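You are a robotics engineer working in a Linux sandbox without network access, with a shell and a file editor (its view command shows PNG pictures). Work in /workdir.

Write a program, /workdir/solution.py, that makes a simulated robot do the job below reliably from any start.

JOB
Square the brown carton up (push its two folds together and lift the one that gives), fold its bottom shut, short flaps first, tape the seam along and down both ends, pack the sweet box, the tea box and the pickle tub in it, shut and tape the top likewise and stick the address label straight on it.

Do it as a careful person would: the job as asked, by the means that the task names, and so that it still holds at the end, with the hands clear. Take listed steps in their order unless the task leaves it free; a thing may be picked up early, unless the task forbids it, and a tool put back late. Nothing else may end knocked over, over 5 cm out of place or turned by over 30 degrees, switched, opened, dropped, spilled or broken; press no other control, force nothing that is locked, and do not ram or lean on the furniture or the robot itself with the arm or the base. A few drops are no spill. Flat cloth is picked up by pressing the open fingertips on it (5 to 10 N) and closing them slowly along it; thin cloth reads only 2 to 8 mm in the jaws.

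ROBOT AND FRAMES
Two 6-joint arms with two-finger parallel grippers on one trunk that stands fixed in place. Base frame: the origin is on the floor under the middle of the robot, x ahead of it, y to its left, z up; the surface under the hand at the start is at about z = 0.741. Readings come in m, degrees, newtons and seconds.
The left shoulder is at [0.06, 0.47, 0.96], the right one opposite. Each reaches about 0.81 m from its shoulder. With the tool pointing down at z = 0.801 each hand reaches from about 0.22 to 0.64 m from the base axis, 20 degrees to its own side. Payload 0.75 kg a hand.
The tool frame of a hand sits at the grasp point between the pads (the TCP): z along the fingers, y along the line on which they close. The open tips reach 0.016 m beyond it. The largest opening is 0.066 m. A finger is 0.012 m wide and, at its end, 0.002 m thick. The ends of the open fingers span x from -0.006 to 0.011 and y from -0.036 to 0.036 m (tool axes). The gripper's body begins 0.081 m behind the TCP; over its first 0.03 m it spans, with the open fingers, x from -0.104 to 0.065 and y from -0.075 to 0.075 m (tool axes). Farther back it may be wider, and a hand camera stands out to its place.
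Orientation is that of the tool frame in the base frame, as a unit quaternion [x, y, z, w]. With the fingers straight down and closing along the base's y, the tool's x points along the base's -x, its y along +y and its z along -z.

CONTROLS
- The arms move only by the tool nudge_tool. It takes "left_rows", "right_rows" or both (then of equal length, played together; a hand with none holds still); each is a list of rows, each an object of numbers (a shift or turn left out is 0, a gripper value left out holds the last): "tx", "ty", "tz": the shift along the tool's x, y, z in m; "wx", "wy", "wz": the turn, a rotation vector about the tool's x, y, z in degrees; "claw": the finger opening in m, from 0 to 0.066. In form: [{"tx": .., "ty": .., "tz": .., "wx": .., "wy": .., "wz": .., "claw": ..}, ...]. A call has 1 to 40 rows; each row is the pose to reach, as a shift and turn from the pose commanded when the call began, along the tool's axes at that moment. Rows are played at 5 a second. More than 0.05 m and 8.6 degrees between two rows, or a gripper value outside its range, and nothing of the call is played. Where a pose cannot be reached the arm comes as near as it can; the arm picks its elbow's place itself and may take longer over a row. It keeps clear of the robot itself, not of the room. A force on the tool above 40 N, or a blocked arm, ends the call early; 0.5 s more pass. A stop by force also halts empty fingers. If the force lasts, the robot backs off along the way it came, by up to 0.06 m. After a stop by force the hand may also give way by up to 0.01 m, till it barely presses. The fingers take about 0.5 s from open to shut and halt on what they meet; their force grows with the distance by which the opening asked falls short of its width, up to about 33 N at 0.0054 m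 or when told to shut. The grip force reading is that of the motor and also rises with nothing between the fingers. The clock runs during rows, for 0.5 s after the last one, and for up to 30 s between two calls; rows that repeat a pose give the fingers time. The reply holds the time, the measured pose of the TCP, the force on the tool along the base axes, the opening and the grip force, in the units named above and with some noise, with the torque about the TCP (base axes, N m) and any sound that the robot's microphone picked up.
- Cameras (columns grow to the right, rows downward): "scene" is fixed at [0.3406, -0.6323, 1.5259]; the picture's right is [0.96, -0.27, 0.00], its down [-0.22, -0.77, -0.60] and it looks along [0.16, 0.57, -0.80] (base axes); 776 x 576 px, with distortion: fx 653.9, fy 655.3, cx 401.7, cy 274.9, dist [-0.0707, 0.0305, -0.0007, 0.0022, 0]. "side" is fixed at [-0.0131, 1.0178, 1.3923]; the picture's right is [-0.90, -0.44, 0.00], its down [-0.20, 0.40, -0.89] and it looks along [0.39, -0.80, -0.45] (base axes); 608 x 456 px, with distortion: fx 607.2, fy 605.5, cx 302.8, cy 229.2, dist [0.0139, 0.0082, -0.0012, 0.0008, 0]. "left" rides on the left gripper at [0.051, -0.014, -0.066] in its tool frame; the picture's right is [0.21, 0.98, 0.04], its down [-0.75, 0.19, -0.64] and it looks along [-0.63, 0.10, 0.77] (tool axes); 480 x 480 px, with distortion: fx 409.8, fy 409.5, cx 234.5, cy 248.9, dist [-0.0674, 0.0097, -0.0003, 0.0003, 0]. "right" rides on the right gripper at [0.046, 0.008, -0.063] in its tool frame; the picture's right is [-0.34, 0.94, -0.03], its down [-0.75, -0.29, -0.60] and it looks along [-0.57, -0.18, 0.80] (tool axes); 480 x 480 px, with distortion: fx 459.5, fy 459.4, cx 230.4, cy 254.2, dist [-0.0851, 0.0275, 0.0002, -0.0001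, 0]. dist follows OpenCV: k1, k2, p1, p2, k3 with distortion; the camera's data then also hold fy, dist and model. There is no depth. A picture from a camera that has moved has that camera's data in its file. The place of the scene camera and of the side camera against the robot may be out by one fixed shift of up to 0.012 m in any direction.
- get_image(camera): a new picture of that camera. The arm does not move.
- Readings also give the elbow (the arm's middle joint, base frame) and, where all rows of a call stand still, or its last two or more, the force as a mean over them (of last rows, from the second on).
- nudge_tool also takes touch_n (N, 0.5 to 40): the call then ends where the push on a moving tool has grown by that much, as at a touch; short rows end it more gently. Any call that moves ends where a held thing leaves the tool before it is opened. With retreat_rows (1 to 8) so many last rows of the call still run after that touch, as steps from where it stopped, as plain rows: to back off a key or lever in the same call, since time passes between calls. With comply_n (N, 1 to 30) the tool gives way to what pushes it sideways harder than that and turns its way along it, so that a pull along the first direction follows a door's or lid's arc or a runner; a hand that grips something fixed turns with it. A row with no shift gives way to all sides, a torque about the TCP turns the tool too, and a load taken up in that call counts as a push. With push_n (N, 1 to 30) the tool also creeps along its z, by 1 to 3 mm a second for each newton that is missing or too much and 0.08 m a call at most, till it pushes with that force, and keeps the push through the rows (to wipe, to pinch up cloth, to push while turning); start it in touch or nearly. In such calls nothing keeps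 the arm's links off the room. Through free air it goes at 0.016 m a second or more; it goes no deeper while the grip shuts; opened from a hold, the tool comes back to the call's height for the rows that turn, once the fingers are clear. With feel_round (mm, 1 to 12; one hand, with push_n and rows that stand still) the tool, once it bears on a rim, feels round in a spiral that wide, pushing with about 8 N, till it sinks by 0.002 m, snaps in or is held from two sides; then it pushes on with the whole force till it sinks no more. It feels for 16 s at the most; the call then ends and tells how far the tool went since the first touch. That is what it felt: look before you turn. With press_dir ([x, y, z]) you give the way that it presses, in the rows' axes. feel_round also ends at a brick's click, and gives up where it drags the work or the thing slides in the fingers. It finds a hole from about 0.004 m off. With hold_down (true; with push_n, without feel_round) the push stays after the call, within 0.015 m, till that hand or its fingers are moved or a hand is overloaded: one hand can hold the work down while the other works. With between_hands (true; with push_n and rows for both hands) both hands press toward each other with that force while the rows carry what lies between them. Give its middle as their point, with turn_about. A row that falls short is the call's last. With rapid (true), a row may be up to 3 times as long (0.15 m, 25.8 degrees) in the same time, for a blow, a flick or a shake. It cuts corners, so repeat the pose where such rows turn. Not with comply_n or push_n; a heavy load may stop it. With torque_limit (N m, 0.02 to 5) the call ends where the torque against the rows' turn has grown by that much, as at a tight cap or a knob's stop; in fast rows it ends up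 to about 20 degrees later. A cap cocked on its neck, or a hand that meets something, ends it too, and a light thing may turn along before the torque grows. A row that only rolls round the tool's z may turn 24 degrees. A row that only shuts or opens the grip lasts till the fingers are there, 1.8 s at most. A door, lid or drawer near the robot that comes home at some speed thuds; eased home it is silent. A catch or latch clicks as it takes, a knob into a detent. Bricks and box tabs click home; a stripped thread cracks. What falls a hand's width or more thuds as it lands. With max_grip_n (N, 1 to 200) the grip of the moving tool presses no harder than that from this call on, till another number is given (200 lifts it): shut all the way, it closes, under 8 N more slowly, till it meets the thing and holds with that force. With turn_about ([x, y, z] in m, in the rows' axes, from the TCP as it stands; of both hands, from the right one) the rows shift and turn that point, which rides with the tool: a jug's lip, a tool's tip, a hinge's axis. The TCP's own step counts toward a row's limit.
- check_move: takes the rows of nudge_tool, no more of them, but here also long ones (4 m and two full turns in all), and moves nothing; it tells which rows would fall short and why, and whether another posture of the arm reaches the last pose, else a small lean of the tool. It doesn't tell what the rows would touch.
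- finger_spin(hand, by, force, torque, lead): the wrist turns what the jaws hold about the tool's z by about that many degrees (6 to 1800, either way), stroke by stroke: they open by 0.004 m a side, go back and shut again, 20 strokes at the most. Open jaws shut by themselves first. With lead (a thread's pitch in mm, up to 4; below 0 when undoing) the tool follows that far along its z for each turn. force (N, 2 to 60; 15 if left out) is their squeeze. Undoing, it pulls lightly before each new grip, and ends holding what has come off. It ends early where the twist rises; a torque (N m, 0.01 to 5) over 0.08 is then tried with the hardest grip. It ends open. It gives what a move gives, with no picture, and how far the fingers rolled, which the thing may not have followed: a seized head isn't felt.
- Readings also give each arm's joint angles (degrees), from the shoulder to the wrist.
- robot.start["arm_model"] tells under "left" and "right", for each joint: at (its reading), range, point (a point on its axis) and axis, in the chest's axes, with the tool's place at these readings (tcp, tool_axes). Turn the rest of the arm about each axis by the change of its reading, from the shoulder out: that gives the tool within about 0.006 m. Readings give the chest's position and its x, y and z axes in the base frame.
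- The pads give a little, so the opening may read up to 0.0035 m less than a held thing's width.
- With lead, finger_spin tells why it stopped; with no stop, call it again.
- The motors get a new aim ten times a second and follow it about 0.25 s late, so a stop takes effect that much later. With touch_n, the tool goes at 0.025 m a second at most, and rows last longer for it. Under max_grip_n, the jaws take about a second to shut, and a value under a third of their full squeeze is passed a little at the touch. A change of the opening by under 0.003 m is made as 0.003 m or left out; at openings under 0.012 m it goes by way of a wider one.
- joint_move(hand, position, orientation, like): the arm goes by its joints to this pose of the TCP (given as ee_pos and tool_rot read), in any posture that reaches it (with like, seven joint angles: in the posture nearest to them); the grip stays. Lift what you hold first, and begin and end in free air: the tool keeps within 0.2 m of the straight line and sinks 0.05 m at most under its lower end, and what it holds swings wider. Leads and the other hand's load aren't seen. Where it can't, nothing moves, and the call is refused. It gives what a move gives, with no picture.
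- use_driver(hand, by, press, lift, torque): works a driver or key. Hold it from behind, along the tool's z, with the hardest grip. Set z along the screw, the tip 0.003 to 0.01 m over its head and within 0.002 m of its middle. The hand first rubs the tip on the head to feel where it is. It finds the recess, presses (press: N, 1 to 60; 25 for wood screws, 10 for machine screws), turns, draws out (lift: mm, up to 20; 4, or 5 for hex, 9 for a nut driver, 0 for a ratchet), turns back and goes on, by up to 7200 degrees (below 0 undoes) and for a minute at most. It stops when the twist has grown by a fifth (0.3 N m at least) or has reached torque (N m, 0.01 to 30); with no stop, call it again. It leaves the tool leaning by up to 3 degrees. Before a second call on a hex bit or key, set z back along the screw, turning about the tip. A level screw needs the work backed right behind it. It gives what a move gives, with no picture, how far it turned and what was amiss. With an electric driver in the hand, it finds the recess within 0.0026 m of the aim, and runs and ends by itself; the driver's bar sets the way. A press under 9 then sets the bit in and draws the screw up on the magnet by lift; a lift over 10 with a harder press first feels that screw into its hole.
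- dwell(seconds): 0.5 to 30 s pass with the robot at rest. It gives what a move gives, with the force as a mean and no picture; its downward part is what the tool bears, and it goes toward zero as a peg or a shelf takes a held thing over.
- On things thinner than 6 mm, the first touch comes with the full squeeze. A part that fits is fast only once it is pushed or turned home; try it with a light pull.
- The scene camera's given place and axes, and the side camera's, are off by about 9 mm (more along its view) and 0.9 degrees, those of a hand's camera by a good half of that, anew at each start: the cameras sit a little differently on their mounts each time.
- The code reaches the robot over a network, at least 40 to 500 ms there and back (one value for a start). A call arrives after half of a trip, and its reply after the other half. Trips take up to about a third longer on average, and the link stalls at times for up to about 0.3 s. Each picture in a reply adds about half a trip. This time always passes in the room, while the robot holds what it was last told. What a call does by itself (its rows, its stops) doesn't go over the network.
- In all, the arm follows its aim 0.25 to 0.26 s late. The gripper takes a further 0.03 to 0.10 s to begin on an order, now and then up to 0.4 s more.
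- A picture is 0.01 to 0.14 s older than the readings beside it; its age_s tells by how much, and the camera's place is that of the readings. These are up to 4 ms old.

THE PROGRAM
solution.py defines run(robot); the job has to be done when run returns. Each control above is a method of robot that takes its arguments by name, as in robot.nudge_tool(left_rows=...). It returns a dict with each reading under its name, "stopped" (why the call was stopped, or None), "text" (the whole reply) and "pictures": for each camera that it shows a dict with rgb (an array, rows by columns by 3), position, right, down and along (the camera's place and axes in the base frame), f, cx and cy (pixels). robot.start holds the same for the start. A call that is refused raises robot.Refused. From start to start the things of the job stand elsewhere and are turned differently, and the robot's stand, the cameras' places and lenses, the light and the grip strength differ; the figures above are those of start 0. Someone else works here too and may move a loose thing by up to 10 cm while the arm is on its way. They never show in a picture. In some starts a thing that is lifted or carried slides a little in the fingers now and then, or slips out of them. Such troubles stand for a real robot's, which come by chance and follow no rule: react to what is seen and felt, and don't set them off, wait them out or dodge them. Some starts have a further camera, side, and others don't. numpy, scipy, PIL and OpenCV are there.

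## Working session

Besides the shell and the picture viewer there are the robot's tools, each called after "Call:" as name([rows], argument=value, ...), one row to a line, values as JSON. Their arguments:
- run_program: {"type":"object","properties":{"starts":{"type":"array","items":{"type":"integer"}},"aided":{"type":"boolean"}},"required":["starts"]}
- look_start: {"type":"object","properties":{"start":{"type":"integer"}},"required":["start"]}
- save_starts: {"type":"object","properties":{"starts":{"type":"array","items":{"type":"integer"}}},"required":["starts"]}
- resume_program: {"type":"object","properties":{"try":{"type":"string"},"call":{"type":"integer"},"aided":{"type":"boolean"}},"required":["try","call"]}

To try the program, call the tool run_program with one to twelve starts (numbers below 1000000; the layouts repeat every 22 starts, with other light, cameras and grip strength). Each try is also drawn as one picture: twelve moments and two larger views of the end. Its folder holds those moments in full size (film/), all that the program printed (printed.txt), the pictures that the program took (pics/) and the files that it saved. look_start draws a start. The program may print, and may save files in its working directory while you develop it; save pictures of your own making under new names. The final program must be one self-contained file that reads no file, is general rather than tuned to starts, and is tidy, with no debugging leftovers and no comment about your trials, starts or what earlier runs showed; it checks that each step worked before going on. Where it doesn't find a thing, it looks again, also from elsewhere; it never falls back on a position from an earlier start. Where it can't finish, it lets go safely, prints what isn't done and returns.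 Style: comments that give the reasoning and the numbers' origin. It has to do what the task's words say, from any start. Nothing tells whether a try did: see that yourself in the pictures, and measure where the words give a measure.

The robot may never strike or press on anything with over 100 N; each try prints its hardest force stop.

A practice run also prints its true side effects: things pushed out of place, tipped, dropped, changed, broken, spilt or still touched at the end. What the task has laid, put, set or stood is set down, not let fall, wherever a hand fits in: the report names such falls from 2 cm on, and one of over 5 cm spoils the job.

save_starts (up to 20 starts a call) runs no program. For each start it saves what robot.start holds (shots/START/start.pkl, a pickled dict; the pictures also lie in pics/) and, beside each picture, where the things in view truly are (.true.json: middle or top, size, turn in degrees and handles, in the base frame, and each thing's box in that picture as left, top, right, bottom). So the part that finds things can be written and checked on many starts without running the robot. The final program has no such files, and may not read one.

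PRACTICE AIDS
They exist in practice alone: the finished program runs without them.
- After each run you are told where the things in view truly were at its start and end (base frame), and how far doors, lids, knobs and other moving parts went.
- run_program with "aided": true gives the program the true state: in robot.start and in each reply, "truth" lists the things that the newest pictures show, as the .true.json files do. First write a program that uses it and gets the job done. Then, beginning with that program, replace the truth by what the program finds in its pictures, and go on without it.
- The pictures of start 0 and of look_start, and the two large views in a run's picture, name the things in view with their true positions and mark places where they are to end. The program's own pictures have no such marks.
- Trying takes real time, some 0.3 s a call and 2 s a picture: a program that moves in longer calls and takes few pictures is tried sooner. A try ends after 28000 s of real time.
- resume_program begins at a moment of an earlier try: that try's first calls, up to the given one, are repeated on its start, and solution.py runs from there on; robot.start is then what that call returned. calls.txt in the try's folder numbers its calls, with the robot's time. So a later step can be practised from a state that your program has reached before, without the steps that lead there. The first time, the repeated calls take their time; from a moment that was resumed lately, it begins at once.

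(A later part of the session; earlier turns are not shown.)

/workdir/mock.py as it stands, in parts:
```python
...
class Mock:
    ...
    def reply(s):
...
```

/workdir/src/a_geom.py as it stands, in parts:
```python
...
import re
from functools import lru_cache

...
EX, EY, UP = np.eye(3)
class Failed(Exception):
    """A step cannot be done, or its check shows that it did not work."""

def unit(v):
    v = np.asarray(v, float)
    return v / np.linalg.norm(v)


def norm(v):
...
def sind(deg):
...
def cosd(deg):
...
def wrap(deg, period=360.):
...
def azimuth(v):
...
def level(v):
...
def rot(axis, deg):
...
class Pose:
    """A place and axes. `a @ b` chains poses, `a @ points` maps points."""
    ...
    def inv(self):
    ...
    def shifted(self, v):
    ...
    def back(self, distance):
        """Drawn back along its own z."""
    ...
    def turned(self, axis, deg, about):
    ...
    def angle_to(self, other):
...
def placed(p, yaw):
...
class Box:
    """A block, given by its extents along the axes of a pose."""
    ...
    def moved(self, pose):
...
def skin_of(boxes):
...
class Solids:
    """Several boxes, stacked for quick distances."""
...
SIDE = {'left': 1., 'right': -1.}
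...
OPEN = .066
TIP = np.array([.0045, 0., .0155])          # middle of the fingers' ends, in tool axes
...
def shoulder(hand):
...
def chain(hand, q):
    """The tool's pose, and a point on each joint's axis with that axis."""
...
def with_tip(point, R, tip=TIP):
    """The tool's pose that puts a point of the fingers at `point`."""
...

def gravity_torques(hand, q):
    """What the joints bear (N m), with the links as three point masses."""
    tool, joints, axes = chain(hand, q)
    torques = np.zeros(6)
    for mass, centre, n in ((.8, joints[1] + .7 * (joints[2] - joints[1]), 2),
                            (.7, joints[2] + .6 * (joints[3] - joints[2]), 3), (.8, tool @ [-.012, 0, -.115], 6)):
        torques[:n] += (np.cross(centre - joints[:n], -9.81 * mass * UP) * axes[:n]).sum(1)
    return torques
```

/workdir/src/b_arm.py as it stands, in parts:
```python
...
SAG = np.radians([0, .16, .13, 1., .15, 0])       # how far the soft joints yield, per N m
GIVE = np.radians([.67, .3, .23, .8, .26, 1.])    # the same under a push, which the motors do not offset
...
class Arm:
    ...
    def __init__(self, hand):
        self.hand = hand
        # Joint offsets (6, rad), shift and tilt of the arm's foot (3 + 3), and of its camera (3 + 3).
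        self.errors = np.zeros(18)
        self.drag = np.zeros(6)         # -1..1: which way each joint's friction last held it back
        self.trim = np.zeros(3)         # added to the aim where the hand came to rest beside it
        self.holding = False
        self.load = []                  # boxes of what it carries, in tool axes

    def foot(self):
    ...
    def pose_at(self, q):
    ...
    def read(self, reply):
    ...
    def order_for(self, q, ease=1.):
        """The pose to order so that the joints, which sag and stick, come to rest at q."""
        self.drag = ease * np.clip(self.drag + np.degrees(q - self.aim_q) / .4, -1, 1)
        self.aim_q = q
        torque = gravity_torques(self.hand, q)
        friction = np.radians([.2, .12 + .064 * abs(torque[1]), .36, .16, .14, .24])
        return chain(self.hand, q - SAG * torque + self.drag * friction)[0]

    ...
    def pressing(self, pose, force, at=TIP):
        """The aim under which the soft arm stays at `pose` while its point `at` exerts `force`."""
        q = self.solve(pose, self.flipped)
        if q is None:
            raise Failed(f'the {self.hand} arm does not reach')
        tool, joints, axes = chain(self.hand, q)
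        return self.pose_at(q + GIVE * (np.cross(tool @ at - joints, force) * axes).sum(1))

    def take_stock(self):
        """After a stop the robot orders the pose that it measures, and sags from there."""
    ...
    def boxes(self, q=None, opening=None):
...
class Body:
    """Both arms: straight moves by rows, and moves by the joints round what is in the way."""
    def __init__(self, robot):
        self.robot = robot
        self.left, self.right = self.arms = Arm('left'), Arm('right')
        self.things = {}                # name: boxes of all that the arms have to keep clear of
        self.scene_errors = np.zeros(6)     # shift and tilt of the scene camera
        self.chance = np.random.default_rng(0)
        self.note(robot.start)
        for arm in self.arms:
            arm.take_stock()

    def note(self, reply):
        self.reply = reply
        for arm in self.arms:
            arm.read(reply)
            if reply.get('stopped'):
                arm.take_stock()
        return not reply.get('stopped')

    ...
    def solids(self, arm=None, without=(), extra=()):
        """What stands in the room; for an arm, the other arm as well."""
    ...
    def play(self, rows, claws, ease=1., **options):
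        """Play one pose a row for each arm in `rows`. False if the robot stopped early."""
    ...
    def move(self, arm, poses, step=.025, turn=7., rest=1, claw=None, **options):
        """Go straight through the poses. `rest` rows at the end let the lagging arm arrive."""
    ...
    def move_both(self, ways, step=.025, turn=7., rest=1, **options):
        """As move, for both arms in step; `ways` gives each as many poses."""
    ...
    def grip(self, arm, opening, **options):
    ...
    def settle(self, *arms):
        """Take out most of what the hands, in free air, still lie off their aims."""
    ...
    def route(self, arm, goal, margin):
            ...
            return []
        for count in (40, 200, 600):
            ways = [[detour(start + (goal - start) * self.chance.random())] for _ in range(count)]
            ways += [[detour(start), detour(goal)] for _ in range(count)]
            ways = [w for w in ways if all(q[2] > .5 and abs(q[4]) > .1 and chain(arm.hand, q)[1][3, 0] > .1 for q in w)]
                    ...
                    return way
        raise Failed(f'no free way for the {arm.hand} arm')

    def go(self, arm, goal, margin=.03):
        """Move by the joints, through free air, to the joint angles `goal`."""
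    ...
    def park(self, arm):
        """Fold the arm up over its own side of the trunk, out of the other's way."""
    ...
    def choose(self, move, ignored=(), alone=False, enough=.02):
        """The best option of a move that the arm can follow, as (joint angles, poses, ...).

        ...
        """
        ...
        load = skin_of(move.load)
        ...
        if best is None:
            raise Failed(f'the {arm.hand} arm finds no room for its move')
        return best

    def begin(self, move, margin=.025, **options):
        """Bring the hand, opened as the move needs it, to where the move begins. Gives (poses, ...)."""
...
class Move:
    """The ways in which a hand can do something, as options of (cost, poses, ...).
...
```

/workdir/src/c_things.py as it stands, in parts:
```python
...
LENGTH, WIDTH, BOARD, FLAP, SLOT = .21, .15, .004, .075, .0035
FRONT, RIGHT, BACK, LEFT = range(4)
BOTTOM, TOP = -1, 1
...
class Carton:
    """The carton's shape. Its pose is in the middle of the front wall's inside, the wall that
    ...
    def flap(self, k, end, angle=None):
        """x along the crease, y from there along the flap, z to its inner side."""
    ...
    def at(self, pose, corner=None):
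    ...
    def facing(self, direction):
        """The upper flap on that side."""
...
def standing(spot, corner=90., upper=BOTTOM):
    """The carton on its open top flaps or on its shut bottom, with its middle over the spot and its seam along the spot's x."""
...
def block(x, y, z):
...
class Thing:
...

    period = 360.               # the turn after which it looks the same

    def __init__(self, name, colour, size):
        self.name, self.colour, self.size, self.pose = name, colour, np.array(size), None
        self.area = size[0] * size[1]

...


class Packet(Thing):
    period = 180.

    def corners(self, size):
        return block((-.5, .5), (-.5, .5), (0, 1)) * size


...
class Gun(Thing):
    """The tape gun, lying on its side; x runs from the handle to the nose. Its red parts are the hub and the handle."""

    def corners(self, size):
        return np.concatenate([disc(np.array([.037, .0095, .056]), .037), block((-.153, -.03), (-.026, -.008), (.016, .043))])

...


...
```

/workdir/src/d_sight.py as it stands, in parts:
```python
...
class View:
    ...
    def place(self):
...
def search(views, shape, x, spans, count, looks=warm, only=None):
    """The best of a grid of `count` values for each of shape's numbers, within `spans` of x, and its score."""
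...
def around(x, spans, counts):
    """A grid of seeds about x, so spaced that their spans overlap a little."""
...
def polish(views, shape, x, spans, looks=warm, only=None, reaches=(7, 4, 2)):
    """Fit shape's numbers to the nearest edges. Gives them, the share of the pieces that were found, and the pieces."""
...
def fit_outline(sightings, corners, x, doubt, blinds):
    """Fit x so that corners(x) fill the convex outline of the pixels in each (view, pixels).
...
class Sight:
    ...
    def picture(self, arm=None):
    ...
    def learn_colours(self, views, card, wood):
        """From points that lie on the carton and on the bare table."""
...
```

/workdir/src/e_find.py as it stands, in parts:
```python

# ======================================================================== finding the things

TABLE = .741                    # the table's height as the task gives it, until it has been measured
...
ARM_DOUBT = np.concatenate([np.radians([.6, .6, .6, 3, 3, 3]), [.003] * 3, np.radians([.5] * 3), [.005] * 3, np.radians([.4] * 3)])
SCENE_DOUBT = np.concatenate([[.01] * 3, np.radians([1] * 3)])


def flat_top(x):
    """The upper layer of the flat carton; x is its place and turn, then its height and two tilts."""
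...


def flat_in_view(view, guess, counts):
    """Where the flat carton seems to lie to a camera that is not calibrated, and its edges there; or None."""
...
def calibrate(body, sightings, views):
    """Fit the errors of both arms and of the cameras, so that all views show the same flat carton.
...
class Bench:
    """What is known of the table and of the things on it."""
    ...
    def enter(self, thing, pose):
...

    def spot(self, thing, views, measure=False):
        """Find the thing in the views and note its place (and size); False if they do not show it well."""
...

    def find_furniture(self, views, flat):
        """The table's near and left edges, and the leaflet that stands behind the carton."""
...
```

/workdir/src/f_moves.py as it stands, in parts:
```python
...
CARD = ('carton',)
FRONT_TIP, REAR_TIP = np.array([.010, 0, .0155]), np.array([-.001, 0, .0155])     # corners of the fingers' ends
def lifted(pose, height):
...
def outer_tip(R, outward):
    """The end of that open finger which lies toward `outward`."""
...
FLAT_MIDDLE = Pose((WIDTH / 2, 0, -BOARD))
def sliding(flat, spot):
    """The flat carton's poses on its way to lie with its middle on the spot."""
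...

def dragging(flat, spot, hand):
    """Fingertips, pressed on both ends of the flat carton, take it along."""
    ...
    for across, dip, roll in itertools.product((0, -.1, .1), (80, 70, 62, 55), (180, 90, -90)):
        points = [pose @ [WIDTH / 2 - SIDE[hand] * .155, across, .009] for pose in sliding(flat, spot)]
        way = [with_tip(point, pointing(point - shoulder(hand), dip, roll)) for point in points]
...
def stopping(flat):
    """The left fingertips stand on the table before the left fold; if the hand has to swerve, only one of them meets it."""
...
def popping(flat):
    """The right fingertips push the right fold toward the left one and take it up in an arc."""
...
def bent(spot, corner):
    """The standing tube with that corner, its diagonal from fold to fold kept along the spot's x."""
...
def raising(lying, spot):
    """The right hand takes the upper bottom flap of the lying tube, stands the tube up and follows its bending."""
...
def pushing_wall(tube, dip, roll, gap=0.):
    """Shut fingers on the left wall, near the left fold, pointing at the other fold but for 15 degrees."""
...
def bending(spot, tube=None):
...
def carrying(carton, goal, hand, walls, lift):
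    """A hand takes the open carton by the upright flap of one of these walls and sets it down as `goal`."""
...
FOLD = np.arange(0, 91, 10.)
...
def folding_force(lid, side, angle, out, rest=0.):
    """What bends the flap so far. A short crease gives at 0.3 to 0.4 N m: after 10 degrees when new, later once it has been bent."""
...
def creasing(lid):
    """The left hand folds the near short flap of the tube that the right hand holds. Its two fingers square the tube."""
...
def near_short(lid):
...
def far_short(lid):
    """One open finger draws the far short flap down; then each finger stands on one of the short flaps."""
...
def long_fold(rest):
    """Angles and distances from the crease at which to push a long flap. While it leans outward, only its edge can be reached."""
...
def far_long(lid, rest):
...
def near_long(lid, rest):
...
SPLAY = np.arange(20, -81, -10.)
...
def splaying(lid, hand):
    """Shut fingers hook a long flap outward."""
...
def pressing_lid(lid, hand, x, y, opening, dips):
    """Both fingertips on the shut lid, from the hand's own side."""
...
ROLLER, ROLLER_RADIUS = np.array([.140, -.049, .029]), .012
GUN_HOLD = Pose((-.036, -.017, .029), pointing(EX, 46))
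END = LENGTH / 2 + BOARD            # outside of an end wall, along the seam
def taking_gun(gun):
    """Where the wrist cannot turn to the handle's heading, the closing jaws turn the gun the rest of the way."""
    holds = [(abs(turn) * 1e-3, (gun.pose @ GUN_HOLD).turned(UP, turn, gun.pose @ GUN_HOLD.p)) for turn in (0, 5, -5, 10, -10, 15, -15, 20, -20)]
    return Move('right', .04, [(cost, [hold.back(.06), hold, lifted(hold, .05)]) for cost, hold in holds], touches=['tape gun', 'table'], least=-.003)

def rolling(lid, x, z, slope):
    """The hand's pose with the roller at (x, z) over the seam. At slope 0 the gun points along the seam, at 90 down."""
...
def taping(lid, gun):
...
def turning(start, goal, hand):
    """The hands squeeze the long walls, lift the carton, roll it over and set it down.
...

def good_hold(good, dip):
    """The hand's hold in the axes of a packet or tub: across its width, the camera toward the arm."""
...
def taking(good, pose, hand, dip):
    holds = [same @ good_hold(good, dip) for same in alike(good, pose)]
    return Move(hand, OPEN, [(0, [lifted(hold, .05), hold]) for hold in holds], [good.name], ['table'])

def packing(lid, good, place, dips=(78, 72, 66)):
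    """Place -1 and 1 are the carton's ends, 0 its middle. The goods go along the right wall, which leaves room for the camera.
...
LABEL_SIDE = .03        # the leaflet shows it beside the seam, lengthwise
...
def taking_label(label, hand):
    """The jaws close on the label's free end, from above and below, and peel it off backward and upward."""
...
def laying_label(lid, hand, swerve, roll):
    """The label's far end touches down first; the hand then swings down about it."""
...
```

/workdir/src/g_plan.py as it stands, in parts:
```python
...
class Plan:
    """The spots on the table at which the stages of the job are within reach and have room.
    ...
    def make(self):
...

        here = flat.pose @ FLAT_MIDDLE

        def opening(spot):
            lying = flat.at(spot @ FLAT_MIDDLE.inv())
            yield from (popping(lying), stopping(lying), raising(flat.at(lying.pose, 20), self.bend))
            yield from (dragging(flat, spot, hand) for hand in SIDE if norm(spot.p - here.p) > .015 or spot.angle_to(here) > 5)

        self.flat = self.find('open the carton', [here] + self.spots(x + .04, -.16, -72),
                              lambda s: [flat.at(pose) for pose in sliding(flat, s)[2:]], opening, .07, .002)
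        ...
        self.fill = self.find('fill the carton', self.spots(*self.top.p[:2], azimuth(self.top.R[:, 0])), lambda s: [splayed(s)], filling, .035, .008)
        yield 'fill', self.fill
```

```bash
cd /workdir && python3 - <<'E'
s=open('src/e_find.py').read()
a=s.index("    def spot(self"); b=s.index("    def find_furniture")
s=s[:a]+'''    def enter_carton(self, carton):
        self.carton = carton
        self.body.things['carton'] = carton.boxes()
        return carton

    def patches(self, thing, views):
        """(view, outline, middle, area) of the patches that may belong to the thing."""
        top = self.height + thing.size[2]
        taken = self.body.solids(without=[name for name in self.body.things if name == thing.name or name not in ('leaflet', 'counter', 'tape gun')])
        return [(view, *patch) for view in views for patch in self.sight.patches(view, thing.colour, top)
                if .15 < patch[2] / thing.area < 4.5 and taken.distance(np.array([[*patch[1], top]]))[0] > .005]

    def fit(self, thing, patches, guess, doubt):
        """The pose near the guess (x, y, yaw) that explains the patches there, the usual miss, and how much was seen."""
        def corners(x):
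            return placed((x[0], x[1], self.height), x[2]) @ thing.corners(x[3:])

        radius = np.linalg.norm(thing.corners(thing.size)[:, :2], axis=1).max() + .01
        near = [patch for patch in patches if norm(patch[2] - guess[:2]) < radius]
        sightings = [(view, np.concatenate([patch[1] for patch in group])) for view, group in itertools.groupby(near, lambda patch: patch[0])]
        if not sightings:
            return None, 1., 0.
        blinds = [b for name, boxes in self.body.things.items() if name not in (thing.name, 'table', 'counter') for b in boxes]
        x, miss, seen = fit_outline(sightings, corners, [*guess, *thing.size], [*doubt, *[thing.size_doubt] * 3], blinds)
        return placed((x[0], x[1], self.height), x[2]), miss, seen

    def spot(self, thing, views):
        """Find the thing anywhere in the views and note its place; False if they do not show it well."""
        patches = self.patches(thing, views)

        def support(middle):
            return sum(max([min(area / thing.area, 1) for v, _, m, area in patches if v is view and norm(m - middle) < .04] + [0])
                       for view in views)

        fits, tried = [], []
        for middle in sorted((patch[2] for patch in patches), key=support, reverse=True):
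            if len(tried) < 4 and all(norm(middle - m) > .04 for m in tried):
                tried.append(middle)
                fits += [self.fit(thing, patches, [*middle, yaw], (.1, .1, 200)) for yaw in np.arange(-60, min(thing.period - 60, 90), 60)]
        fits = [(seen * (.004 - miss), pose) for pose, miss, seen in fits if miss < thing.roughness and seen > .7]
        if fits:
            pose = max(fits, key=lambda fit: fit[0])[1]
            self.enter(thing, placed(pose.p, wrap(azimuth(pose.R[:, 0]), thing.period)))
        return bool(fits)

    def confirm(self, thing, view):
        """Whether a close view shows the thing about where it is thought to be. Its place is refined by that."""
        pose, miss, seen = self.fit(thing, self.patches(thing, [view]), [*thing.pose.p[:2], azimuth(thing.pose.R[:, 0])], (.01, .01, 5))
        if miss < thing.roughness and seen > .3:
            self.enter(thing, pose)
        return thing.pose is pose

    def seek(self, thing, arm, views=()):
        """Look for the thing where it was last, then from higher up and all over the table."""
        if views and self.spot(thing, views):
            return
        looks = [(arm, thing.pose.p + UP * thing.size[2], *way) for way in ((.3, 0, 65), (.42, 25, 55))] if thing.pose else []
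        for hand in (arm, self.body.other(arm)):
            looks += [(hand, np.array([x, y * SIDE[hand.hand], self.height]), .45, swerve, 60)
                      for x, y, swerve in ((.42, .2, -20), (.55, .1, 20), (.35, .05, 0), (.5, .4, 0), (.4, .6, 0))]
        for look in looks:
            with suppress(NoRoom):
                if self.spot(thing, [self.sight.look(*look)]):
                    return
        raise Failed(f'the {thing.name} is nowhere to be seen')

    def track(self, views, shift=.015, corners=None, flaps=None):
        """Fit the carton's place to the views; also its corner and some flaps, each within the given (least, most) angles."""
        last, flaps = self.carton, flaps or {}
        unsure = [4 + list(last.flaps).index(key) for key in flaps]
        sure = [k for k in range(12) if k not in unsure]

        def carton_at(x):
            carton = last.at(last.pose, x[3])
            carton.pose = carton.pose.shifted(level(last.middle - carton.middle)).turned(UP, x[2], last.middle).shifted([x[0], x[1], x[4]])
            carton.flaps.update(zip(flaps, x[5:]))
            return carton

        def shape(x):
            return carton_at(x).boxes()

        def best(seeds, spans, count, only):
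            return max((search(views, shape, x, spans, count, only=only) for x in seeds), key=lambda found: found[1])[0]

        low, high = corners or (last.corner, last.corner)
        x = np.array([0, 0, 0, (low + high) / 2, 0, *(np.mean(angles) for angles in flaps.values())])
        spans = np.array([.016, .016, 7, min(8, (high - low) / 2), 0] + [0] * len(flaps))
        n = int(np.ceil(shift / .016))
        x = best(around(x, spans, [n, n, min(n, 3), int((high - low) / 16.1) + 1] + [1] * (len(x) - 4)), spans, 7, sure)
        x = best([x], .35 * spans, 7, sure)
        for k, (low, high) in enumerate(flaps.values()):
            swing = 10. * np.eye(len(x))[5 + k]
            x = best([x + swing * step for step in np.linspace(low - high, high - low, int((high - low) / 16) + 2) / 20], swing, 11, [unsure[k]])
        x, share, _ = polish(views, shape, x, [*spans[:4], .002] + [10] * len(flaps), reaches=(5, 3, 2))
        self.share = share
        return self.enter_carton(carton_at(x)) if share > .33 else None

    def watch(self, arms, shift=.015, corners=None, flaps=None):
        """Find the carton with the scene camera and those of the given arms; failing that, from other sides and farther round."""
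        for distance, swerve, dip in ((.36, 0, 55), (.42, 30, 50), (.5, -20, 60)):
            views = []
            for arm in arms:
                with suppress(NoRoom):
                    views.append(self.sight.look(arm, self.carton.middle + .02 * UP, distance, swerve, dip))
            if self.track(views + [self.sight.picture()], shift, corners, flaps):
                return self.carton
            shift = min(4 * shift, .11)
        raise Failed('the carton is not to be seen as it should be')

    def find_flat(self):
        """A first, rough sight of the flat carton."""
        middle = np.array([.43, -.16, TABLE])
        for arm, distance in ((None, 0), (self.body.right, .55), (self.body.left, .55), (self.body.right, .45)):
            with suppress(NoRoom):
                view = self.sight.look(arm, middle - .06 * EY, distance, 0, 70) if arm else self.sight.picture()
                if sighting := flat_in_view(view, [*middle[:2], -90], (6, 7, 5)):
                    return sighting[0]
        raise Failed('the carton is nowhere to be seen')

    def survey(self):
        """Look at the flat carton from many sides, calibrate the robot on it, and find everything else."""
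        body, sight = self.body, self.sight
        # Until the things are known, the hands keep above the low ones and before the leaflet.
        body.things = {'table': [Box(Pose(), (.15, 1.2), (-1, 1), (.6, .84))], 'leaflet': [Box(Pose(), (.5, 1.2), (-1, .1), (.6, 1.02))]}
        for attempt in range(3):
            guess, views, overviews = self.find_flat(), [], []
            middle = placed((*guess[:2], TABLE), guess[2]) @ [WIDTH / 2, 0, 0]
            body.things['leaflet'] = [Box(Pose(), (middle[0] + .17, 1.2), (-1, .1), (.6, 1.02))]
            for arm, targets in ((body.left, [(.42, .3, TABLE)]), (body.right, [middle - .33 * EY])):
                with suppress(NoRoom):
                    overviews += [sight.look(arm, np.array(target), .5, 0, 75) for target in targets]
            overviews.append(sight.picture())
            for arm in (body.right, body.left):
                for swerve, dip, roll in SURVEY[::1 if arm.q[5] > 0 else -1]:
                    with suppress(NoRoom):
                        views.append(sight.look(arm, middle, .38 + .03 * attempt, swerve, dip, roll))
                with suppress(NoRoom):
                    overviews.append(sight.look(arm, middle + [.03, .3 * SIDE[arm.hand], 0], .48, 0, 62))
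            views += [view for view in overviews if not view.arm] + [sight.picture()]
            sightings = [s for view in views if (s := flat_in_view(view, guess, (3, 3, 2)))]
            if len(sightings) > 6:
                x, good = calibrate(body, sightings, views)
                if all(sum(view.arm is arm for view in good) >= 3 for arm in body.arms) and len(good) > .7 * len(sightings):
                    break
        else:
            raise Failed('the pictures of the flat carton do not agree')
        for arm in body.arms:
            arm.take_stock()
        views = list(dict.fromkeys(good + overviews))
        for view in views:
            view.place()
        self.height = x[3]
        self.enter_carton(Carton(placed((x[0], x[1], x[3] + BOARD), x[2])))
        self.find_furniture(views, x)
        sight.learn_colours(views, np.concatenate([b.pose @ (block((-.6, 0, .6), (-.6, 0, .6), (1,)) * b.half) for b in flat_top(x)]),
                            self.table @ block(np.arange(.02, .45, .013), np.arange(-.5, -.02, .03), (0,)))
        self.seek(self.gun, body.right, views)
        for thing in (self.label, *self.goods):
            self.seek(thing, body.left, views)

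'''+s[b:]
s=s.replace('''def flat_top(x):''','''# Swerve, dip and roll of the views that calibrate an arm. They differ widely, so that each joint's error shows.
SURVEY = ((-25, 60, 40), (30, 42, 100), (0, 80, 160), (-45, 38, 200), (30, 50, 260), (-30, 60, 330))


def flat_top(x):''',1).replace("np.radians([1] * 3)])\n\n\n# Swerve","np.radians([1] * 3)])\n# Swerve")
open('src/e_find.py','w').write(s)

s=open('src/c_things.py').read()
s=s.replace('''    period = 360.               # the turn after which it looks the same
''','''    period = 360.               # the turn after which it looks the same
    size_doubt = .003           # how far its size may be from the usual one
    roughness = .0028           # and its outline from the simple shape
''').replace('''    period = 180.

    def corners(self, size):
        return block((-.5, .5), (-.5, .5), (1,))''','''    period, size_doubt = 180., .0003

    def corners(self, size):
        return block((-.5, .5), (-.5, .5), (1,))''').replace('''hub and the handle."""
''','''hub and the handle."""

    roughness = .0036
''')
open('src/c_things.py','w').write(s)

s=open('src/a_geom.py').read()
s=s.replace("from functools import","from contextlib import suppress\nfrom functools import").replace('''

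def unit(v):''','''

class NoRoom(Failed):
    """An arm finds no way to make a move. Nothing has moved."""


def unit(v):''',1)
a=s.index("def gravity_torques")
s=s[:a]+'''def gravity_torques(hand, q):
    """What the joints bear (N m), with the links as three point masses."""
    tool, joints, axes = chain(hand, q)
    torques = np.zeros(6)
    for mass, centre, n in ((.8, joints[1] + .7 * (joints[2] - joints[1]), 2),
                            (.7, joints[2] + .6 * (joints[3] - joints[2]), 3), (.8, tool @ [-.012, 0, -.115], 6)):
        torques[:n] += (np.cross(centre - joints[:n], -9.81 * mass * UP) * axes[:n]).sum(1)
    return torques


def push_torques(hand, q, force, at):
    """The joints' torques for a force at a point of the tool."""
    tool, joints, axes = chain(hand, q)
    return (np.cross(tool @ at - joints, force) * axes).sum(1)
'''
open('src/a_geom.py','w').write(s)

s=open('src/b_arm.py').read()
s=s.replace("raise Failed(f'no free way","raise NoRoom(f'no free way").replace("raise Failed(f'the {arm.hand} arm finds no room","raise NoRoom(f'the {arm.hand} arm finds no room")
s=s.replace('''        tool, joints, axes = chain(self.hand, q)
        return self.pose_at(q + GIVE * (np.cross(tool @ at - joints, force) * axes).sum(1))''','''        return self.pose_at(q + GIVE * push_torques(self.hand, q, force, at))''')
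s=s.replace('''        return chain(self.hand, q - SAG * torque + self.drag * friction)[0]''','''        lift = GIVE * push_torques(self.hand, q, self.weight[0] * UP, self.weight[1])
        return chain(self.hand, q - SAG * torque + lift + self.drag * friction)[0]''')
s=s.replace('''        self.holding = False
        self.load = []                  # boxes of what it carries, in tool axes
''','''        self.carry(False)

    def carry(self, holding, load=(), weight=(0., TIP)):
        """Note what the hand holds: its boxes, and its weight (N) with the point where that acts, in tool axes."""
        self.holding, self.load, self.weight = holding, load, weight
''')
s=s.replace('''        self.reply = reply
''','''        self.reply = reply
        self.heard += str(reply.get('heard') or '')
''').replace('''        self.note(robot.start)''','''        self.heard = ''                 # the sounds since this was last emptied
        self.note(robot.start)''')
open('src/b_arm.py','w').write(s)

s=open('src/f_moves.py').read()
s=s.replace("across, .009]","across, .005]").replace("[(0, [lifted(hold, .05), hold]) for hold in holds], [good.name], ['table'])","[(0, [lifted(hold, .07), hold]) for hold in holds], [good.name], ['table'], least=0.)")
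s=s.replace("[hold.back(.06), hold, lifted(hold, .05)]","[lifted(hold.back(.07), .05), hold.back(.04), hold, lifted(hold.back(.03), .04)]")
open('src/f_moves.py','w').write(s)

s=open('src/g_plan.py').read()
s=s.replace("        yield 'fill', self.fill\n","""        yield 'fill', self.fill
        bench.enter_carton(flat)
        self.keep_out = Solids([b for b in self.swept if b.pose.p[2] - np.abs(b.pose.R[2]) @ b.half < bench.height + .07])
""")
open('src/g_plan.py','w').write(s)
E
cat > src/h_job.py <<'E'


# ======================================================================== the job

class Job:
    def __init__(self, robot):
        self.body = Body(robot)
        self.bench = Bench(self.body)
        self.left, self.right = self.body.arms

    def steps(self):
        """What is to be done, in order."""
        sweets, tea, tub = self.bench.goods
        return [('finding the things', self.prepare), ('making room', self.clear),
                ('opening the carton', self.open_carton), ('squaring it up', self.square), ('setting it in place', self.set_in_place),
                ('shutting the bottom', self.shut), ('taping the bottom', self.tape),
                ('turning the carton over', self.turn_over), ('spreading its top flaps', self.splay),
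                ('packing the sweet box', lambda: self.pack(sweets, 1)), ('packing the tea box', lambda: self.pack(tea, -1)),
                ('packing the pickle tub', lambda: self.pack(tub, 0)), ('setting it in place', self.set_in_place),
                ('shutting the top', self.shut), ('taping the top', self.tape), ('sticking the label on', self.stick_label)]

    def prepare(self):
        self.bench.survey()
        self.plan = Plan(self.bench)
        self.planned = list(self.plan.make())

    def can(self, move, ignored=()):
        with suppress(NoRoom):
            return self.body.choose(move, ignored, alone=True, enough=.006)

    def approach(self, thing, move):
        """Begin the move that `move()` gives for the thing's place. It may have been moved meanwhile, so look from there."""
        for _ in range(4):
            before, arm = thing.pose, getattr(self, move().hand)
            way, *rest = self.body.begin(move())
            if not self.bench.confirm(thing, self.bench.sight.picture(arm)):
                self.bench.seek(thing, arm)
            elif norm(thing.pose.p - before.p) < .012:
                return [thing.pose @ before.inv() @ pose for pose in way], *rest
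        raise Failed(f'the {thing.name} cannot be made out from close by')

    # -------------------------------------------------------------------- the goods

    def take(self, good, arm, dip):
        body = self.body
        (above, hold), = self.approach(good, lambda: taking(good, good.pose, arm.hand, dip))
        body.move(arm, lifted(hold, .028))
        body.settle(arm)
        if not body.move(arm, hold, step=.01) or arm.pose.p[2] > hold.p[2] + .008:
            raise Failed(f'the fingers came down on the {good.name}')
        width = body.grip(arm, 0., max_grip_n=GENTLE)
        if abs(width - good.size[1]) > .01:
            raise Failed(f'the jaws missed the {good.name}')
        arm.carry(good, good.boxes(good_hold(good, dip).inv()))
        del body.things[good.name]
        body.move(arm, above)

    def set_down(self, arm, low):
        """Lower what the hand holds till it bears at the hand's pose `low`, and let go."""
        body = self.body
        body.move(arm, lifted(low, .012), step=.014)
        body.settle(arm)
        if not body.move(arm, lifted(low, -.002), step=.005) or arm.width < .015:
            raise Failed(f'the {arm.holding.name} was not set down properly')
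        arm.carry(False)
        body.grip(arm, min(arm.width + .02, OPEN), max_grip_n=200)

    def put_aside(self, good, arm, suits):
        """Move the good to a free spot that suits; False if this arm cannot."""
        bench, body = self.bench, self.body
        others = body.solids(without=['table', good.name])
        places = bench.table @ block(np.arange(.05, .4, .025), np.arange(-.5, -.05, .025), (0,))
        room = np.minimum(np.minimum(self.plan.keep_out.distance(places + .03 * UP), others.distance(places)), .085)
        places = places[np.argsort(.05 * np.linalg.norm(places - good.pose.p, axis=1) - room)]
        spots = [placed(p, azimuth(p - shoulder('left')) + turn) for p in places for turn in (0, 35, -35, 70)]
        spots = [spot for spot in spots if others.distance(skin_of(good.boxes(spot))).min() > .028
                 and (bench.table.inv() @ skin_of(good.boxes(spot)))[:, 0].min() > .01]
        for dip in filter(lambda dip: self.can(taking(good, good.pose, arm.hand, dip)), TAKING_DIPS):
            for spot in filter(lambda spot: suits(good, spot) and self.can(taking(good, spot, arm.hand, dip)), spots):
                body.park(body.other(arm))
                self.take(good, arm, dip)
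                (above, low), = body.begin(taking(good, spot, arm.hand, dip))
                self.set_down(arm, low)
                bench.enter(good, spot)
                body.move(arm, above)
                return True
        return False

    def clear(self):
        """Put the goods where they are out of the way and the left hand can take them for packing."""
        def ready(good, pose):
            return self.plan.keep_out.distance(skin_of(good.boxes(pose))).min() > (.012 if pose is good.pose else .02) and all(
                self.can(taking(good, pose, 'left', dip), CARD) for dip in (78, 66))

        def in_reach(good, pose):
            return self.can(taking(good, pose, 'left', TAKING_DIPS[1]))

        for _ in range(7):
            waiting = [good for good in self.bench.goods if not ready(good, good.pose)]
            if not (any(self.put_aside(good, self.left, ready) for good in waiting)
                    or any(self.put_aside(good, self.right, in_reach) for good in waiting if not in_reach(good, good.pose))):
                return

    def pack(self, good, place):
        body, arm = self.body, self.left
        dip = body.choose(packing(self.bench.carton.lid, good, place))[2]
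        self.take(good, arm, dip)
        (high, over, low), _ = body.begin(packing(self.bench.carton.lid, good, place, [dip]))
        body.move(arm, over, step=.018)
        self.set_down(arm, low)
        body.move(arm, [low.back(.025), over, high], step=.015)

    # -------------------------------------------------------------------- squaring up

    def drag(self):
        body, bench, flat = self.body, self.bench, self.bench.carton
        ways = {arm: body.begin(dragging(flat, self.plan.flat, arm.hand))[0] for arm in body.arms}
        body.move_both({arm: [way[1], arm.pressing(way[1], -10 * UP)] for arm, way in ways.items()}, step=.012)
        body.move_both({arm: [arm.pressing(b, 3 * unit(b.p - a.p + 1e-6) - 10 * UP) for a, b in zip(way[1:-2], way[2:-1])]
                        for arm, way in ways.items()}, step=.012)
        body.move_both({arm: way[-2:] for arm, way in ways.items()})
        bench.enter_carton(flat.at(sliding(flat, self.plan.flat)[-1]))
        bench.watch([self.right], .03)

    def open_carton(self):
        body, bench, left, right = self.body, self.bench, self.left, self.right
        for _ in range(2):
            if not lies_at(bench.carton, self.plan.flat):
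                self.drag()
        flat = bench.carton
        along = flat.pose.R[:, 0]
        push, stop = body.begin(popping(flat))[0][1], body.begin(stopping(flat))[0][1]
        body.move_both({left: [lifted(stop, .008)], right: [lifted(push, .004)]})
        body.settle(left, right)
        body.move_both({left: [left.pressing(stop, -10 * UP)], right: [push]})
        body.move_both({left: [left.pressing(stop, 4 * along - 12 * UP)], right: [push.shifted(-.02 * along)]}, step=.006)
        # Squeezed and lifted, the flat carton first tilts as a whole; then it gives and the folds come together.
        for rise in (0, .01, .02, .03, .04, .02):
            way = unit(left.pose.p - right.pose.p) @ right.order.R
            body.move(right, lifted(right.aim, rise), step=.005, rest=4, push_n=16, press_dir=way.tolist())
            if norm(right.pose @ TIP - left.pose @ TIP) < .325:
                break
        body.move_both({right: [right.aim.shifted(.05 * along)], left: [left.pose]}, step=.01)
        body.move_both({right: [right.aim.shifted(.02 * along + .05 * UP)], left: [left.aim.shifted(.06 * UP - .015 * along)]}, rest=3)
        right.take_stock()
        if bench.watch(body.arms, .03, corners=(2, 40)).corner < 9:
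            raise Failed('the carton did not give')

    def square(self):
        """Stand the tube up, bend it past square since the creases spring back, and fold in a short flap that keeps it square."""
        body, bench, left, right, spot = self.body, self.bench, self.left, self.right, self.plan.bend
        way, hold = body.begin(raising(bench.carton, spot))
        body.move(right, way[1])
        if body.grip(right, 0.) < .0015:
            raise Failed('the jaws missed the flap')
        body.move(right, way[2:7], rest=3)
        body.move(right, way[7], step=.008)
        bench.enter_carton(bent(spot, 33))
        _, manner = body.begin(bending(spot))
        for corners, gap in ((np.linspace(33, 168, 12), 0), (np.linspace(150, 75, 6), .025)):
            tubes = [bent(spot, corner) for corner in corners]
            body.move_both({left: [pushing_wall(tube, *manner, gap) for tube in tubes],
                            right: [tube.flap(BACK, BOTTOM) @ hold for tube in tubes]}, step=.015)
        body.move(left, left.aim.back(.04))
        body.move(right, lifted(bent(spot, 90).flap(BACK, BOTTOM) @ hold, -.006))
        tube = Carton(Pose(), 74.)
        bench.enter_carton(tube.at(lifted(bent(spot, 90).wall(BACK), -.006) @ tube.wall(BACK).inv()))
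        tube = bench.watch([left], corners=(58, 90))
        square = tube.at(tube.wall(BACK) @ Carton(Pose(), 90.).wall(BACK).inv(), 90.)
        lid = placed(square.lid.p, azimuth(square.pose.R[:, 0]))
        way, = body.begin(creasing(lid))
        body.settle(left)
        body.move(left, [left.pressing(pose, .5 * folding_force(lid, -EX, f, .055)) for pose, f in zip(way[1:], FOLD)], step=.008)
        body.move(left, way[-1].shifted(lid.R @ [-.07, 0, .07]))
        body.grip(right, .03)
        body.move(right, lifted(right.aim.back(.03), .012))
        bench.enter_carton(square)
        bench.watch(body.arms, corners=(76, 92), flaps={(LEFT, BOTTOM): (0, 70)})

    def set_in_place(self):
        body, bench, carton = self.body, self.bench, self.bench.carton
        if carton.upper == BOTTOM:
            goal, arm, walls, lift = standing(self.plan.bottom, carton.corner), self.right, (FRONT, BACK), .014
        else:
            goal, arm, walls, lift = standing(self.plan.top, upper=TOP), self.left, (LEFT,), 0
        way, = body.begin(carrying(carton, goal, arm.hand, walls, lift))
        body.move(arm, way[1], step=.015)
        if body.grip(arm, 0.) < .0015:
            raise Failed('the jaws missed the flap')
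        body.move(arm, way[2:5], step=.015, turn=6)
        body.grip(arm, .03)
        body.move(arm, way[5])
        bench.enter_carton(carton.at(goal.pose))

    # -------------------------------------------------------------------- shutting

    def watch_flaps(self, arms, near_short, far_short, far_long, near_long):
        """Look at the standing carton. Gives its lid and the angles of its upper flaps, which are expected within these bounds."""
        carton = self.bench.carton
        keys = [carton.facing(carton.lid.R @ side) for side in (-EX, EX, EY, -EY)]
        carton = self.bench.watch(arms, corners=(82, 98) if carton.upper == BOTTOM else None,
                                  flaps=dict(zip(keys, (near_short, far_short, far_long, near_long))))
        return carton.lid, [carton.flaps[key] for key in keys]

    def fold(self, arm, way, forces, hold, down, tip=TIP):
        """One hand folds a flap while the other, at `hold`, presses the carton down and takes up the sideways push."""
        other = self.body.other(arm)
        if not self.body.move_both({arm: [arm.pressing(pose, force, tip) for pose, force in zip(way, forces)],
                                    other: [other.pressing(hold, -down * UP - .75 * level(force)) for force in forces]}, step=.008):
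            raise Failed('a flap does not fold')

    def shut(self):
        """Short flaps first. The flaps spring back, so one hand always holds down what has been folded."""
        body, left, right = self.body, self.left, self.right
        upright, down = (-10, 10), (60, 110)
        long = upright if self.bench.carton.upper == BOTTOM else (-60, -20)
        lid, rests = self.watch_flaps(body.arms, (-10, 70), upright, long, long)

        far, near = body.begin(far_short(lid))[0], body.begin(near_short(lid))[0]
        stop = far[1].shifted(lid.R @ [.002, 0, -.036])
        body.move(right, [far[1].shifted(.012 * lid.R[:, 0]), stop.shifted(.006 * lid.R[:, 0])], step=.015)
        body.settle(left, right)
        self.fold(left, near[1:], [folding_force(lid, -EX, f, .052, rests[0]) * (f > rests[0]) for f in FOLD], stop, 0)
        body.move_both({left: [left.pressing(near[-1], -14 * UP)] * 2, right: [p.shifted(.006 * lid.R[:, 0]) for p in (stop, far[1])]}, step=.012)
        self.fold(right, far[1:-1], [folding_force(lid, EX, f, .065) for f in FOLD[:-1]], near[-1], 14, outer_tip(stop.R, lid.R[:, 0]))
        body.move(right, [right.pressing(lifted(far[-1], .003), -5 * UP), right.pressing(far[-1], -20 * UP)], step=.005)
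        body.move(left, [lifted(near[-1], .015), near[-1].shifted(lid.R @ [-.09, 0, .03])])
        lid, rests = self.watch_flaps([left], down, down, long, long)

        way, = body.begin(far_long(lid, rests[2]))
        hold = way[-1]
        self.fold(left, way[1:], [folding_force(lid, EY, f, out, rests[2]) for f, out in long_fold(rests[2])], right.pose, 14)
        body.move(left, left.pressing(hold, -14 * UP))
        body.move(right, [right.pose, right.pose.back(.12)])
        lid, rests = self.watch_flaps([right], down, down, down, long)

        way, = body.begin(near_long(lid, rests[3]))
        self.fold(right, way[1:], [folding_force(lid, -EY, f, out, rests[3]) for f, out in long_fold(rests[3])], hold, 14)
        body.move(right, right.pressing(way[-1], -14 * UP))

        # The left hand, tilted so that its free finger clears the near flap's edge, opens across the seam and holds both flaps.
        toward = np.sign(hold.R[:, 1] @ lid.R[:, 1])
        stages = [(0, 5), (0, 10)] + [(w, 10) for w in np.linspace(.012, .048, 6)] + [(.048, 10), (.048, 5), (.048, 0), (.048, 0)]
        rows = []
        for k, (opening, tilt) in enumerate(stages):
            tip = FRONT_TIP + EY * toward * opening / 2
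            pose = with_tip(hold @ FRONT_TIP, rot(lid.R[:, 0], -tilt) @ hold.R, tip)
            rows.append(left.pressing(pose, -14 * UP, tip) if k < 9 else left.pressing(pose, -22 * UP, FRONT_TIP))
        body.play({left: rows}, {left: [opening for opening, _ in stages]})
        body.move(right, [right.pose, right.pose.back(.08)])
        lid, rests = self.watch_flaps([right], down, down, (40, 100), (40, 100))
        if min(rests[2:]) < 75:
            raise Failed('the long flaps are not down')

    # -------------------------------------------------------------------- taping

    def take_gun(self):
        """Gives the way by which it was taken."""
        body, gun, right = self.body, self.bench.gun, self.right
        self.bench.seek(gun, right)
        way, = self.approach(gun, lambda: taking_gun(gun))
        body.move(right, way[1:3], step=.018)
        body.settle(right)
        if not .017 < body.grip(right, 0.) < .027:
            raise Failed('the jaws missed the handle of the tape gun')
        right.carry(gun, gun.boxes(GUN_HOLD.inv()), (4., GUN_HOLD.inv() @ [.02, 0, .029]))
        del body.things[gun.name]
        body.move(right, way[3], step=.015)
        return way

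    def put_gun_back(self, way):
        body, right = self.body, self.right
        body.begin(Move('right', right.width, [(0, [way[3], way[2]])], touches=['table'], least=-.01))
        self.set_down(right, way[2])
        self.bench.enter(self.bench.gun, way[2] @ GUN_HOLD.inv())
        body.move(right, way[1::-1])

    def tape(self):
        """Up the far wall, along the seam, down the near wall; there the gun is tilted so that its blade cuts."""
        body, left, right, lid = self.body, self.left, self.right, self.bench.carton.lid
        wall, top = END + ROLLER_RADIUS, BOARD / 2 + ROLLER_RADIUS

        def roll(*stations, step=.007):
            """Each station is the roller's x and z, the gun's slope, and the push along x and z."""
            if not body.move(right, [right.pressing(rolling(lid, x, z, slope), lid.R @ [fx, 0, fz], GUN_HOLD.inv() @ ROLLER)
                                     for x, z, slope, fx, fz in stations], step=step, turn=4):
                raise Failed('the tape gun was stopped')

        def corner(end, angles, slopes, push):
            return [(end * (END + ROLLER_RADIUS * cosd(a)), BOARD / 2 + ROLLER_RADIUS * sind(a), slope, -end * push * cosd(a), -push * sind(a))
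                    for a, slope in zip(np.linspace(*angles, 4), np.linspace(*slopes, 4))]

        taken = self.take_gun()
        _, far, near = body.begin(taping(lid, self.bench.gun), .02, alone=True)
        body.settle(right)
        body.heard = ''
        roll((wall, -.046, far, 0, 0), (wall, -.046, far, -10, 0), step=.005)
        roll((wall, -.01, far, -10, 1), step=.005)
        roll(*corner(1, (0, 90), (far, 85), 6))
        roll((.04, top, 85, -2, -7))
        # That much tape holds the flaps. The left hand makes way, then holds the carton again behind the gun.
        body.move(left, [left.pose, left.pose.back(.08)], step=.015)
        body.park(left)
        roll((0, top, 80, -2, -8), (-.078, top, 60, -2, -8))
        (_, hold), = body.begin(pressing_lid(lid, 'left', 0, .05, .05, (60, 52)), .015)
        body.move(left, [hold, left.pressing(hold, -18 * UP)], step=.01)
        roll((-END, top, 35, -2, -5), *corner(-1, (90, 0), (35, near), 5))
        roll((-wall, -.012, near, 10, -1), (-wall, -.058, near, 10, -2), step=.005)
        body.heard = ''
        for slope in (45, 53, 60, 66):
            roll((-wall, -.058, slope, 10, -2))
            if 'snap' in body.heard:
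                break
        roll((-wall - .03, -.05, slope, 0, 0), (-wall - .045, -.02, 50, 0, 0), step=.012)
        body.move(left, [hold, lifted(hold, .035)])
        body.park(left)
        self.put_gun_back(taken)
        self.watch_flaps(body.arms, *[(80, 100)] * 2, *[(40, 100)] * 2)

    # -------------------------------------------------------------------- turning over

    def turn_over(self):
        body, bench = self.body, self.bench
        goal = standing(self.plan.fill, upper=TOP)
        plans = {arm: body.begin(turning(bench.carton, goal, arm.hand)) for arm in body.arms}
        body.move_both({arm: [way[1].shifted(-.006 * inward[0])] for arm, (way, inward) in plans.items()})
        body.settle(*body.arms)
        squeezing = {arm: [arm.pressing(pose, 10 * n) for pose, n in zip(way[1:], inward)] for arm, (way, inward) in plans.items()}
        body.move_both({arm: way[:1] for arm, way in squeezing.items()}, step=.004)
        body.move_both({arm: way[1:-1] for arm, way in squeezing.items()}, step=.012)
        body.move_both({arm: way[-1:] for arm, way in squeezing.items()}, step=.005)
        body.move_both({arm: [arm.pose, way[-1]] for arm, (way, _) in plans.items()}, step=.008)
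        bench.enter_carton(goal)
        bench.watch(body.arms)

    def splay(self):
        """Bend both long flaps outward, each against the other, so that the gripper fits in."""
        body, lid = self.body, self.bench.carton.lid
        ways = {arm: body.begin(splaying(lid, arm.hand))[0] for arm in body.arms}
        body.move_both({arm: way[1:2] for arm, way in ways.items()})
        body.move_both({arm: [arm.pressing(pose, folding_force(lid, EY * SIDE[arm.hand], min(f, 0), .058)) for pose, f in zip(way[1:], SPLAY)]
                        for arm, way in ways.items()}, step=.008)
        body.move_both({arm: [arm.pose, lifted(arm.pose, .09)] for arm in body.arms}, step=.012)
        self.bench.carton.flaps.update({(FRONT, TOP): -45., (BACK, TOP): -45.})
        self.bench.enter_carton(self.bench.carton)
        self.watch_flaps(body.arms, *[(-10, 10)] * 2, *[(-70, 0)] * 2)

    # -------------------------------------------------------------------- the label

    def stick_label(self):
        body, bench, left, right, label = self.body, self.bench, self.left, self.right, self.bench.label
        lid = bench.carton.lid
        bench.seek(label, left)
        way, swerve, roll = body.begin(taking_label(label, 'left'), .02)
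        body.settle(left)
        body.move(left, way[1], step=.008)
        body.settle(left)
        body.grip(left, 0.)
        body.move(left, way[2], step=.006)
        left.carry(label, [Box(way[1].inv() @ label.pose, (-.057, .057), (-.038, .038), label.size[2] + np.array([-.03, .005]))])
        body.move(left, lifted(way[2], .04), step=.012)
        way, = body.begin(laying_label(lid, 'left', swerve, roll), .015)
        body.settle(left)
        body.move(left, way[1:], step=.006)
        left.carry(False)
        (above, press), = body.begin(pressing_lid(lid, 'right', .03, LABEL_SIDE, .03, (75, 68, 60, 52)), .015)
        body.move(right, [press, right.pressing(press, -10 * UP)], step=.008)
        body.move(left, lifted(way[-1], .006), claw=.012, rest=3)
        body.move(left, way[-1].shifted(lid.R @ [-.035, 0, .007]), step=.005)
        body.move(left, way[-1].shifted(lid.R @ [-.1, 0, .05]))
        body.park(left)
        for shift in (-.03, -.063):
            further = press.shifted(shift * lid.R[:, 0])
            body.move(right, [lifted(right.pose, .02), lifted(further, .02), further, right.pressing(further, -10 * UP)], step=.008, rest=2)
        body.move(right, [right.pose, lifted(right.pose, .04)])
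        body.park(right)
E
python3 - <<'E'
s=open('/workdir/src/f_moves.py').read()
s=s.replace('''def good_hold(''','''GENTLE = 10.                            # N: holds the goods, and light cartons bear it
TAKING_DIPS = (75, 62, 50, 40)          # the flatter the hand, the farther it reaches


def good_hold(''').replace('''def dragging(''','''def lies_at(flat, spot):
    here = flat.pose @ FLAT_MIDDLE
    return norm(spot.p - here.p) < .015 and spot.angle_to(here) < 5


def dragging(''')
open('/workdir/src/f_moves.py','w').write(s)
s=open('/workdir/src/g_plan.py').read()
s=s.replace("if norm(spot.p - here.p) > .015 or spot.angle_to(here) > 5)","if not lies_at(flat, spot))").replace("        here = flat.pose @ FLAT_MIDDLE\n\n","").replace("[here] +","[flat.pose @ FLAT_MIDDLE] +")
open('/workdir/src/g_plan.py','w').write(s)
E
```

```text
(no output)
```

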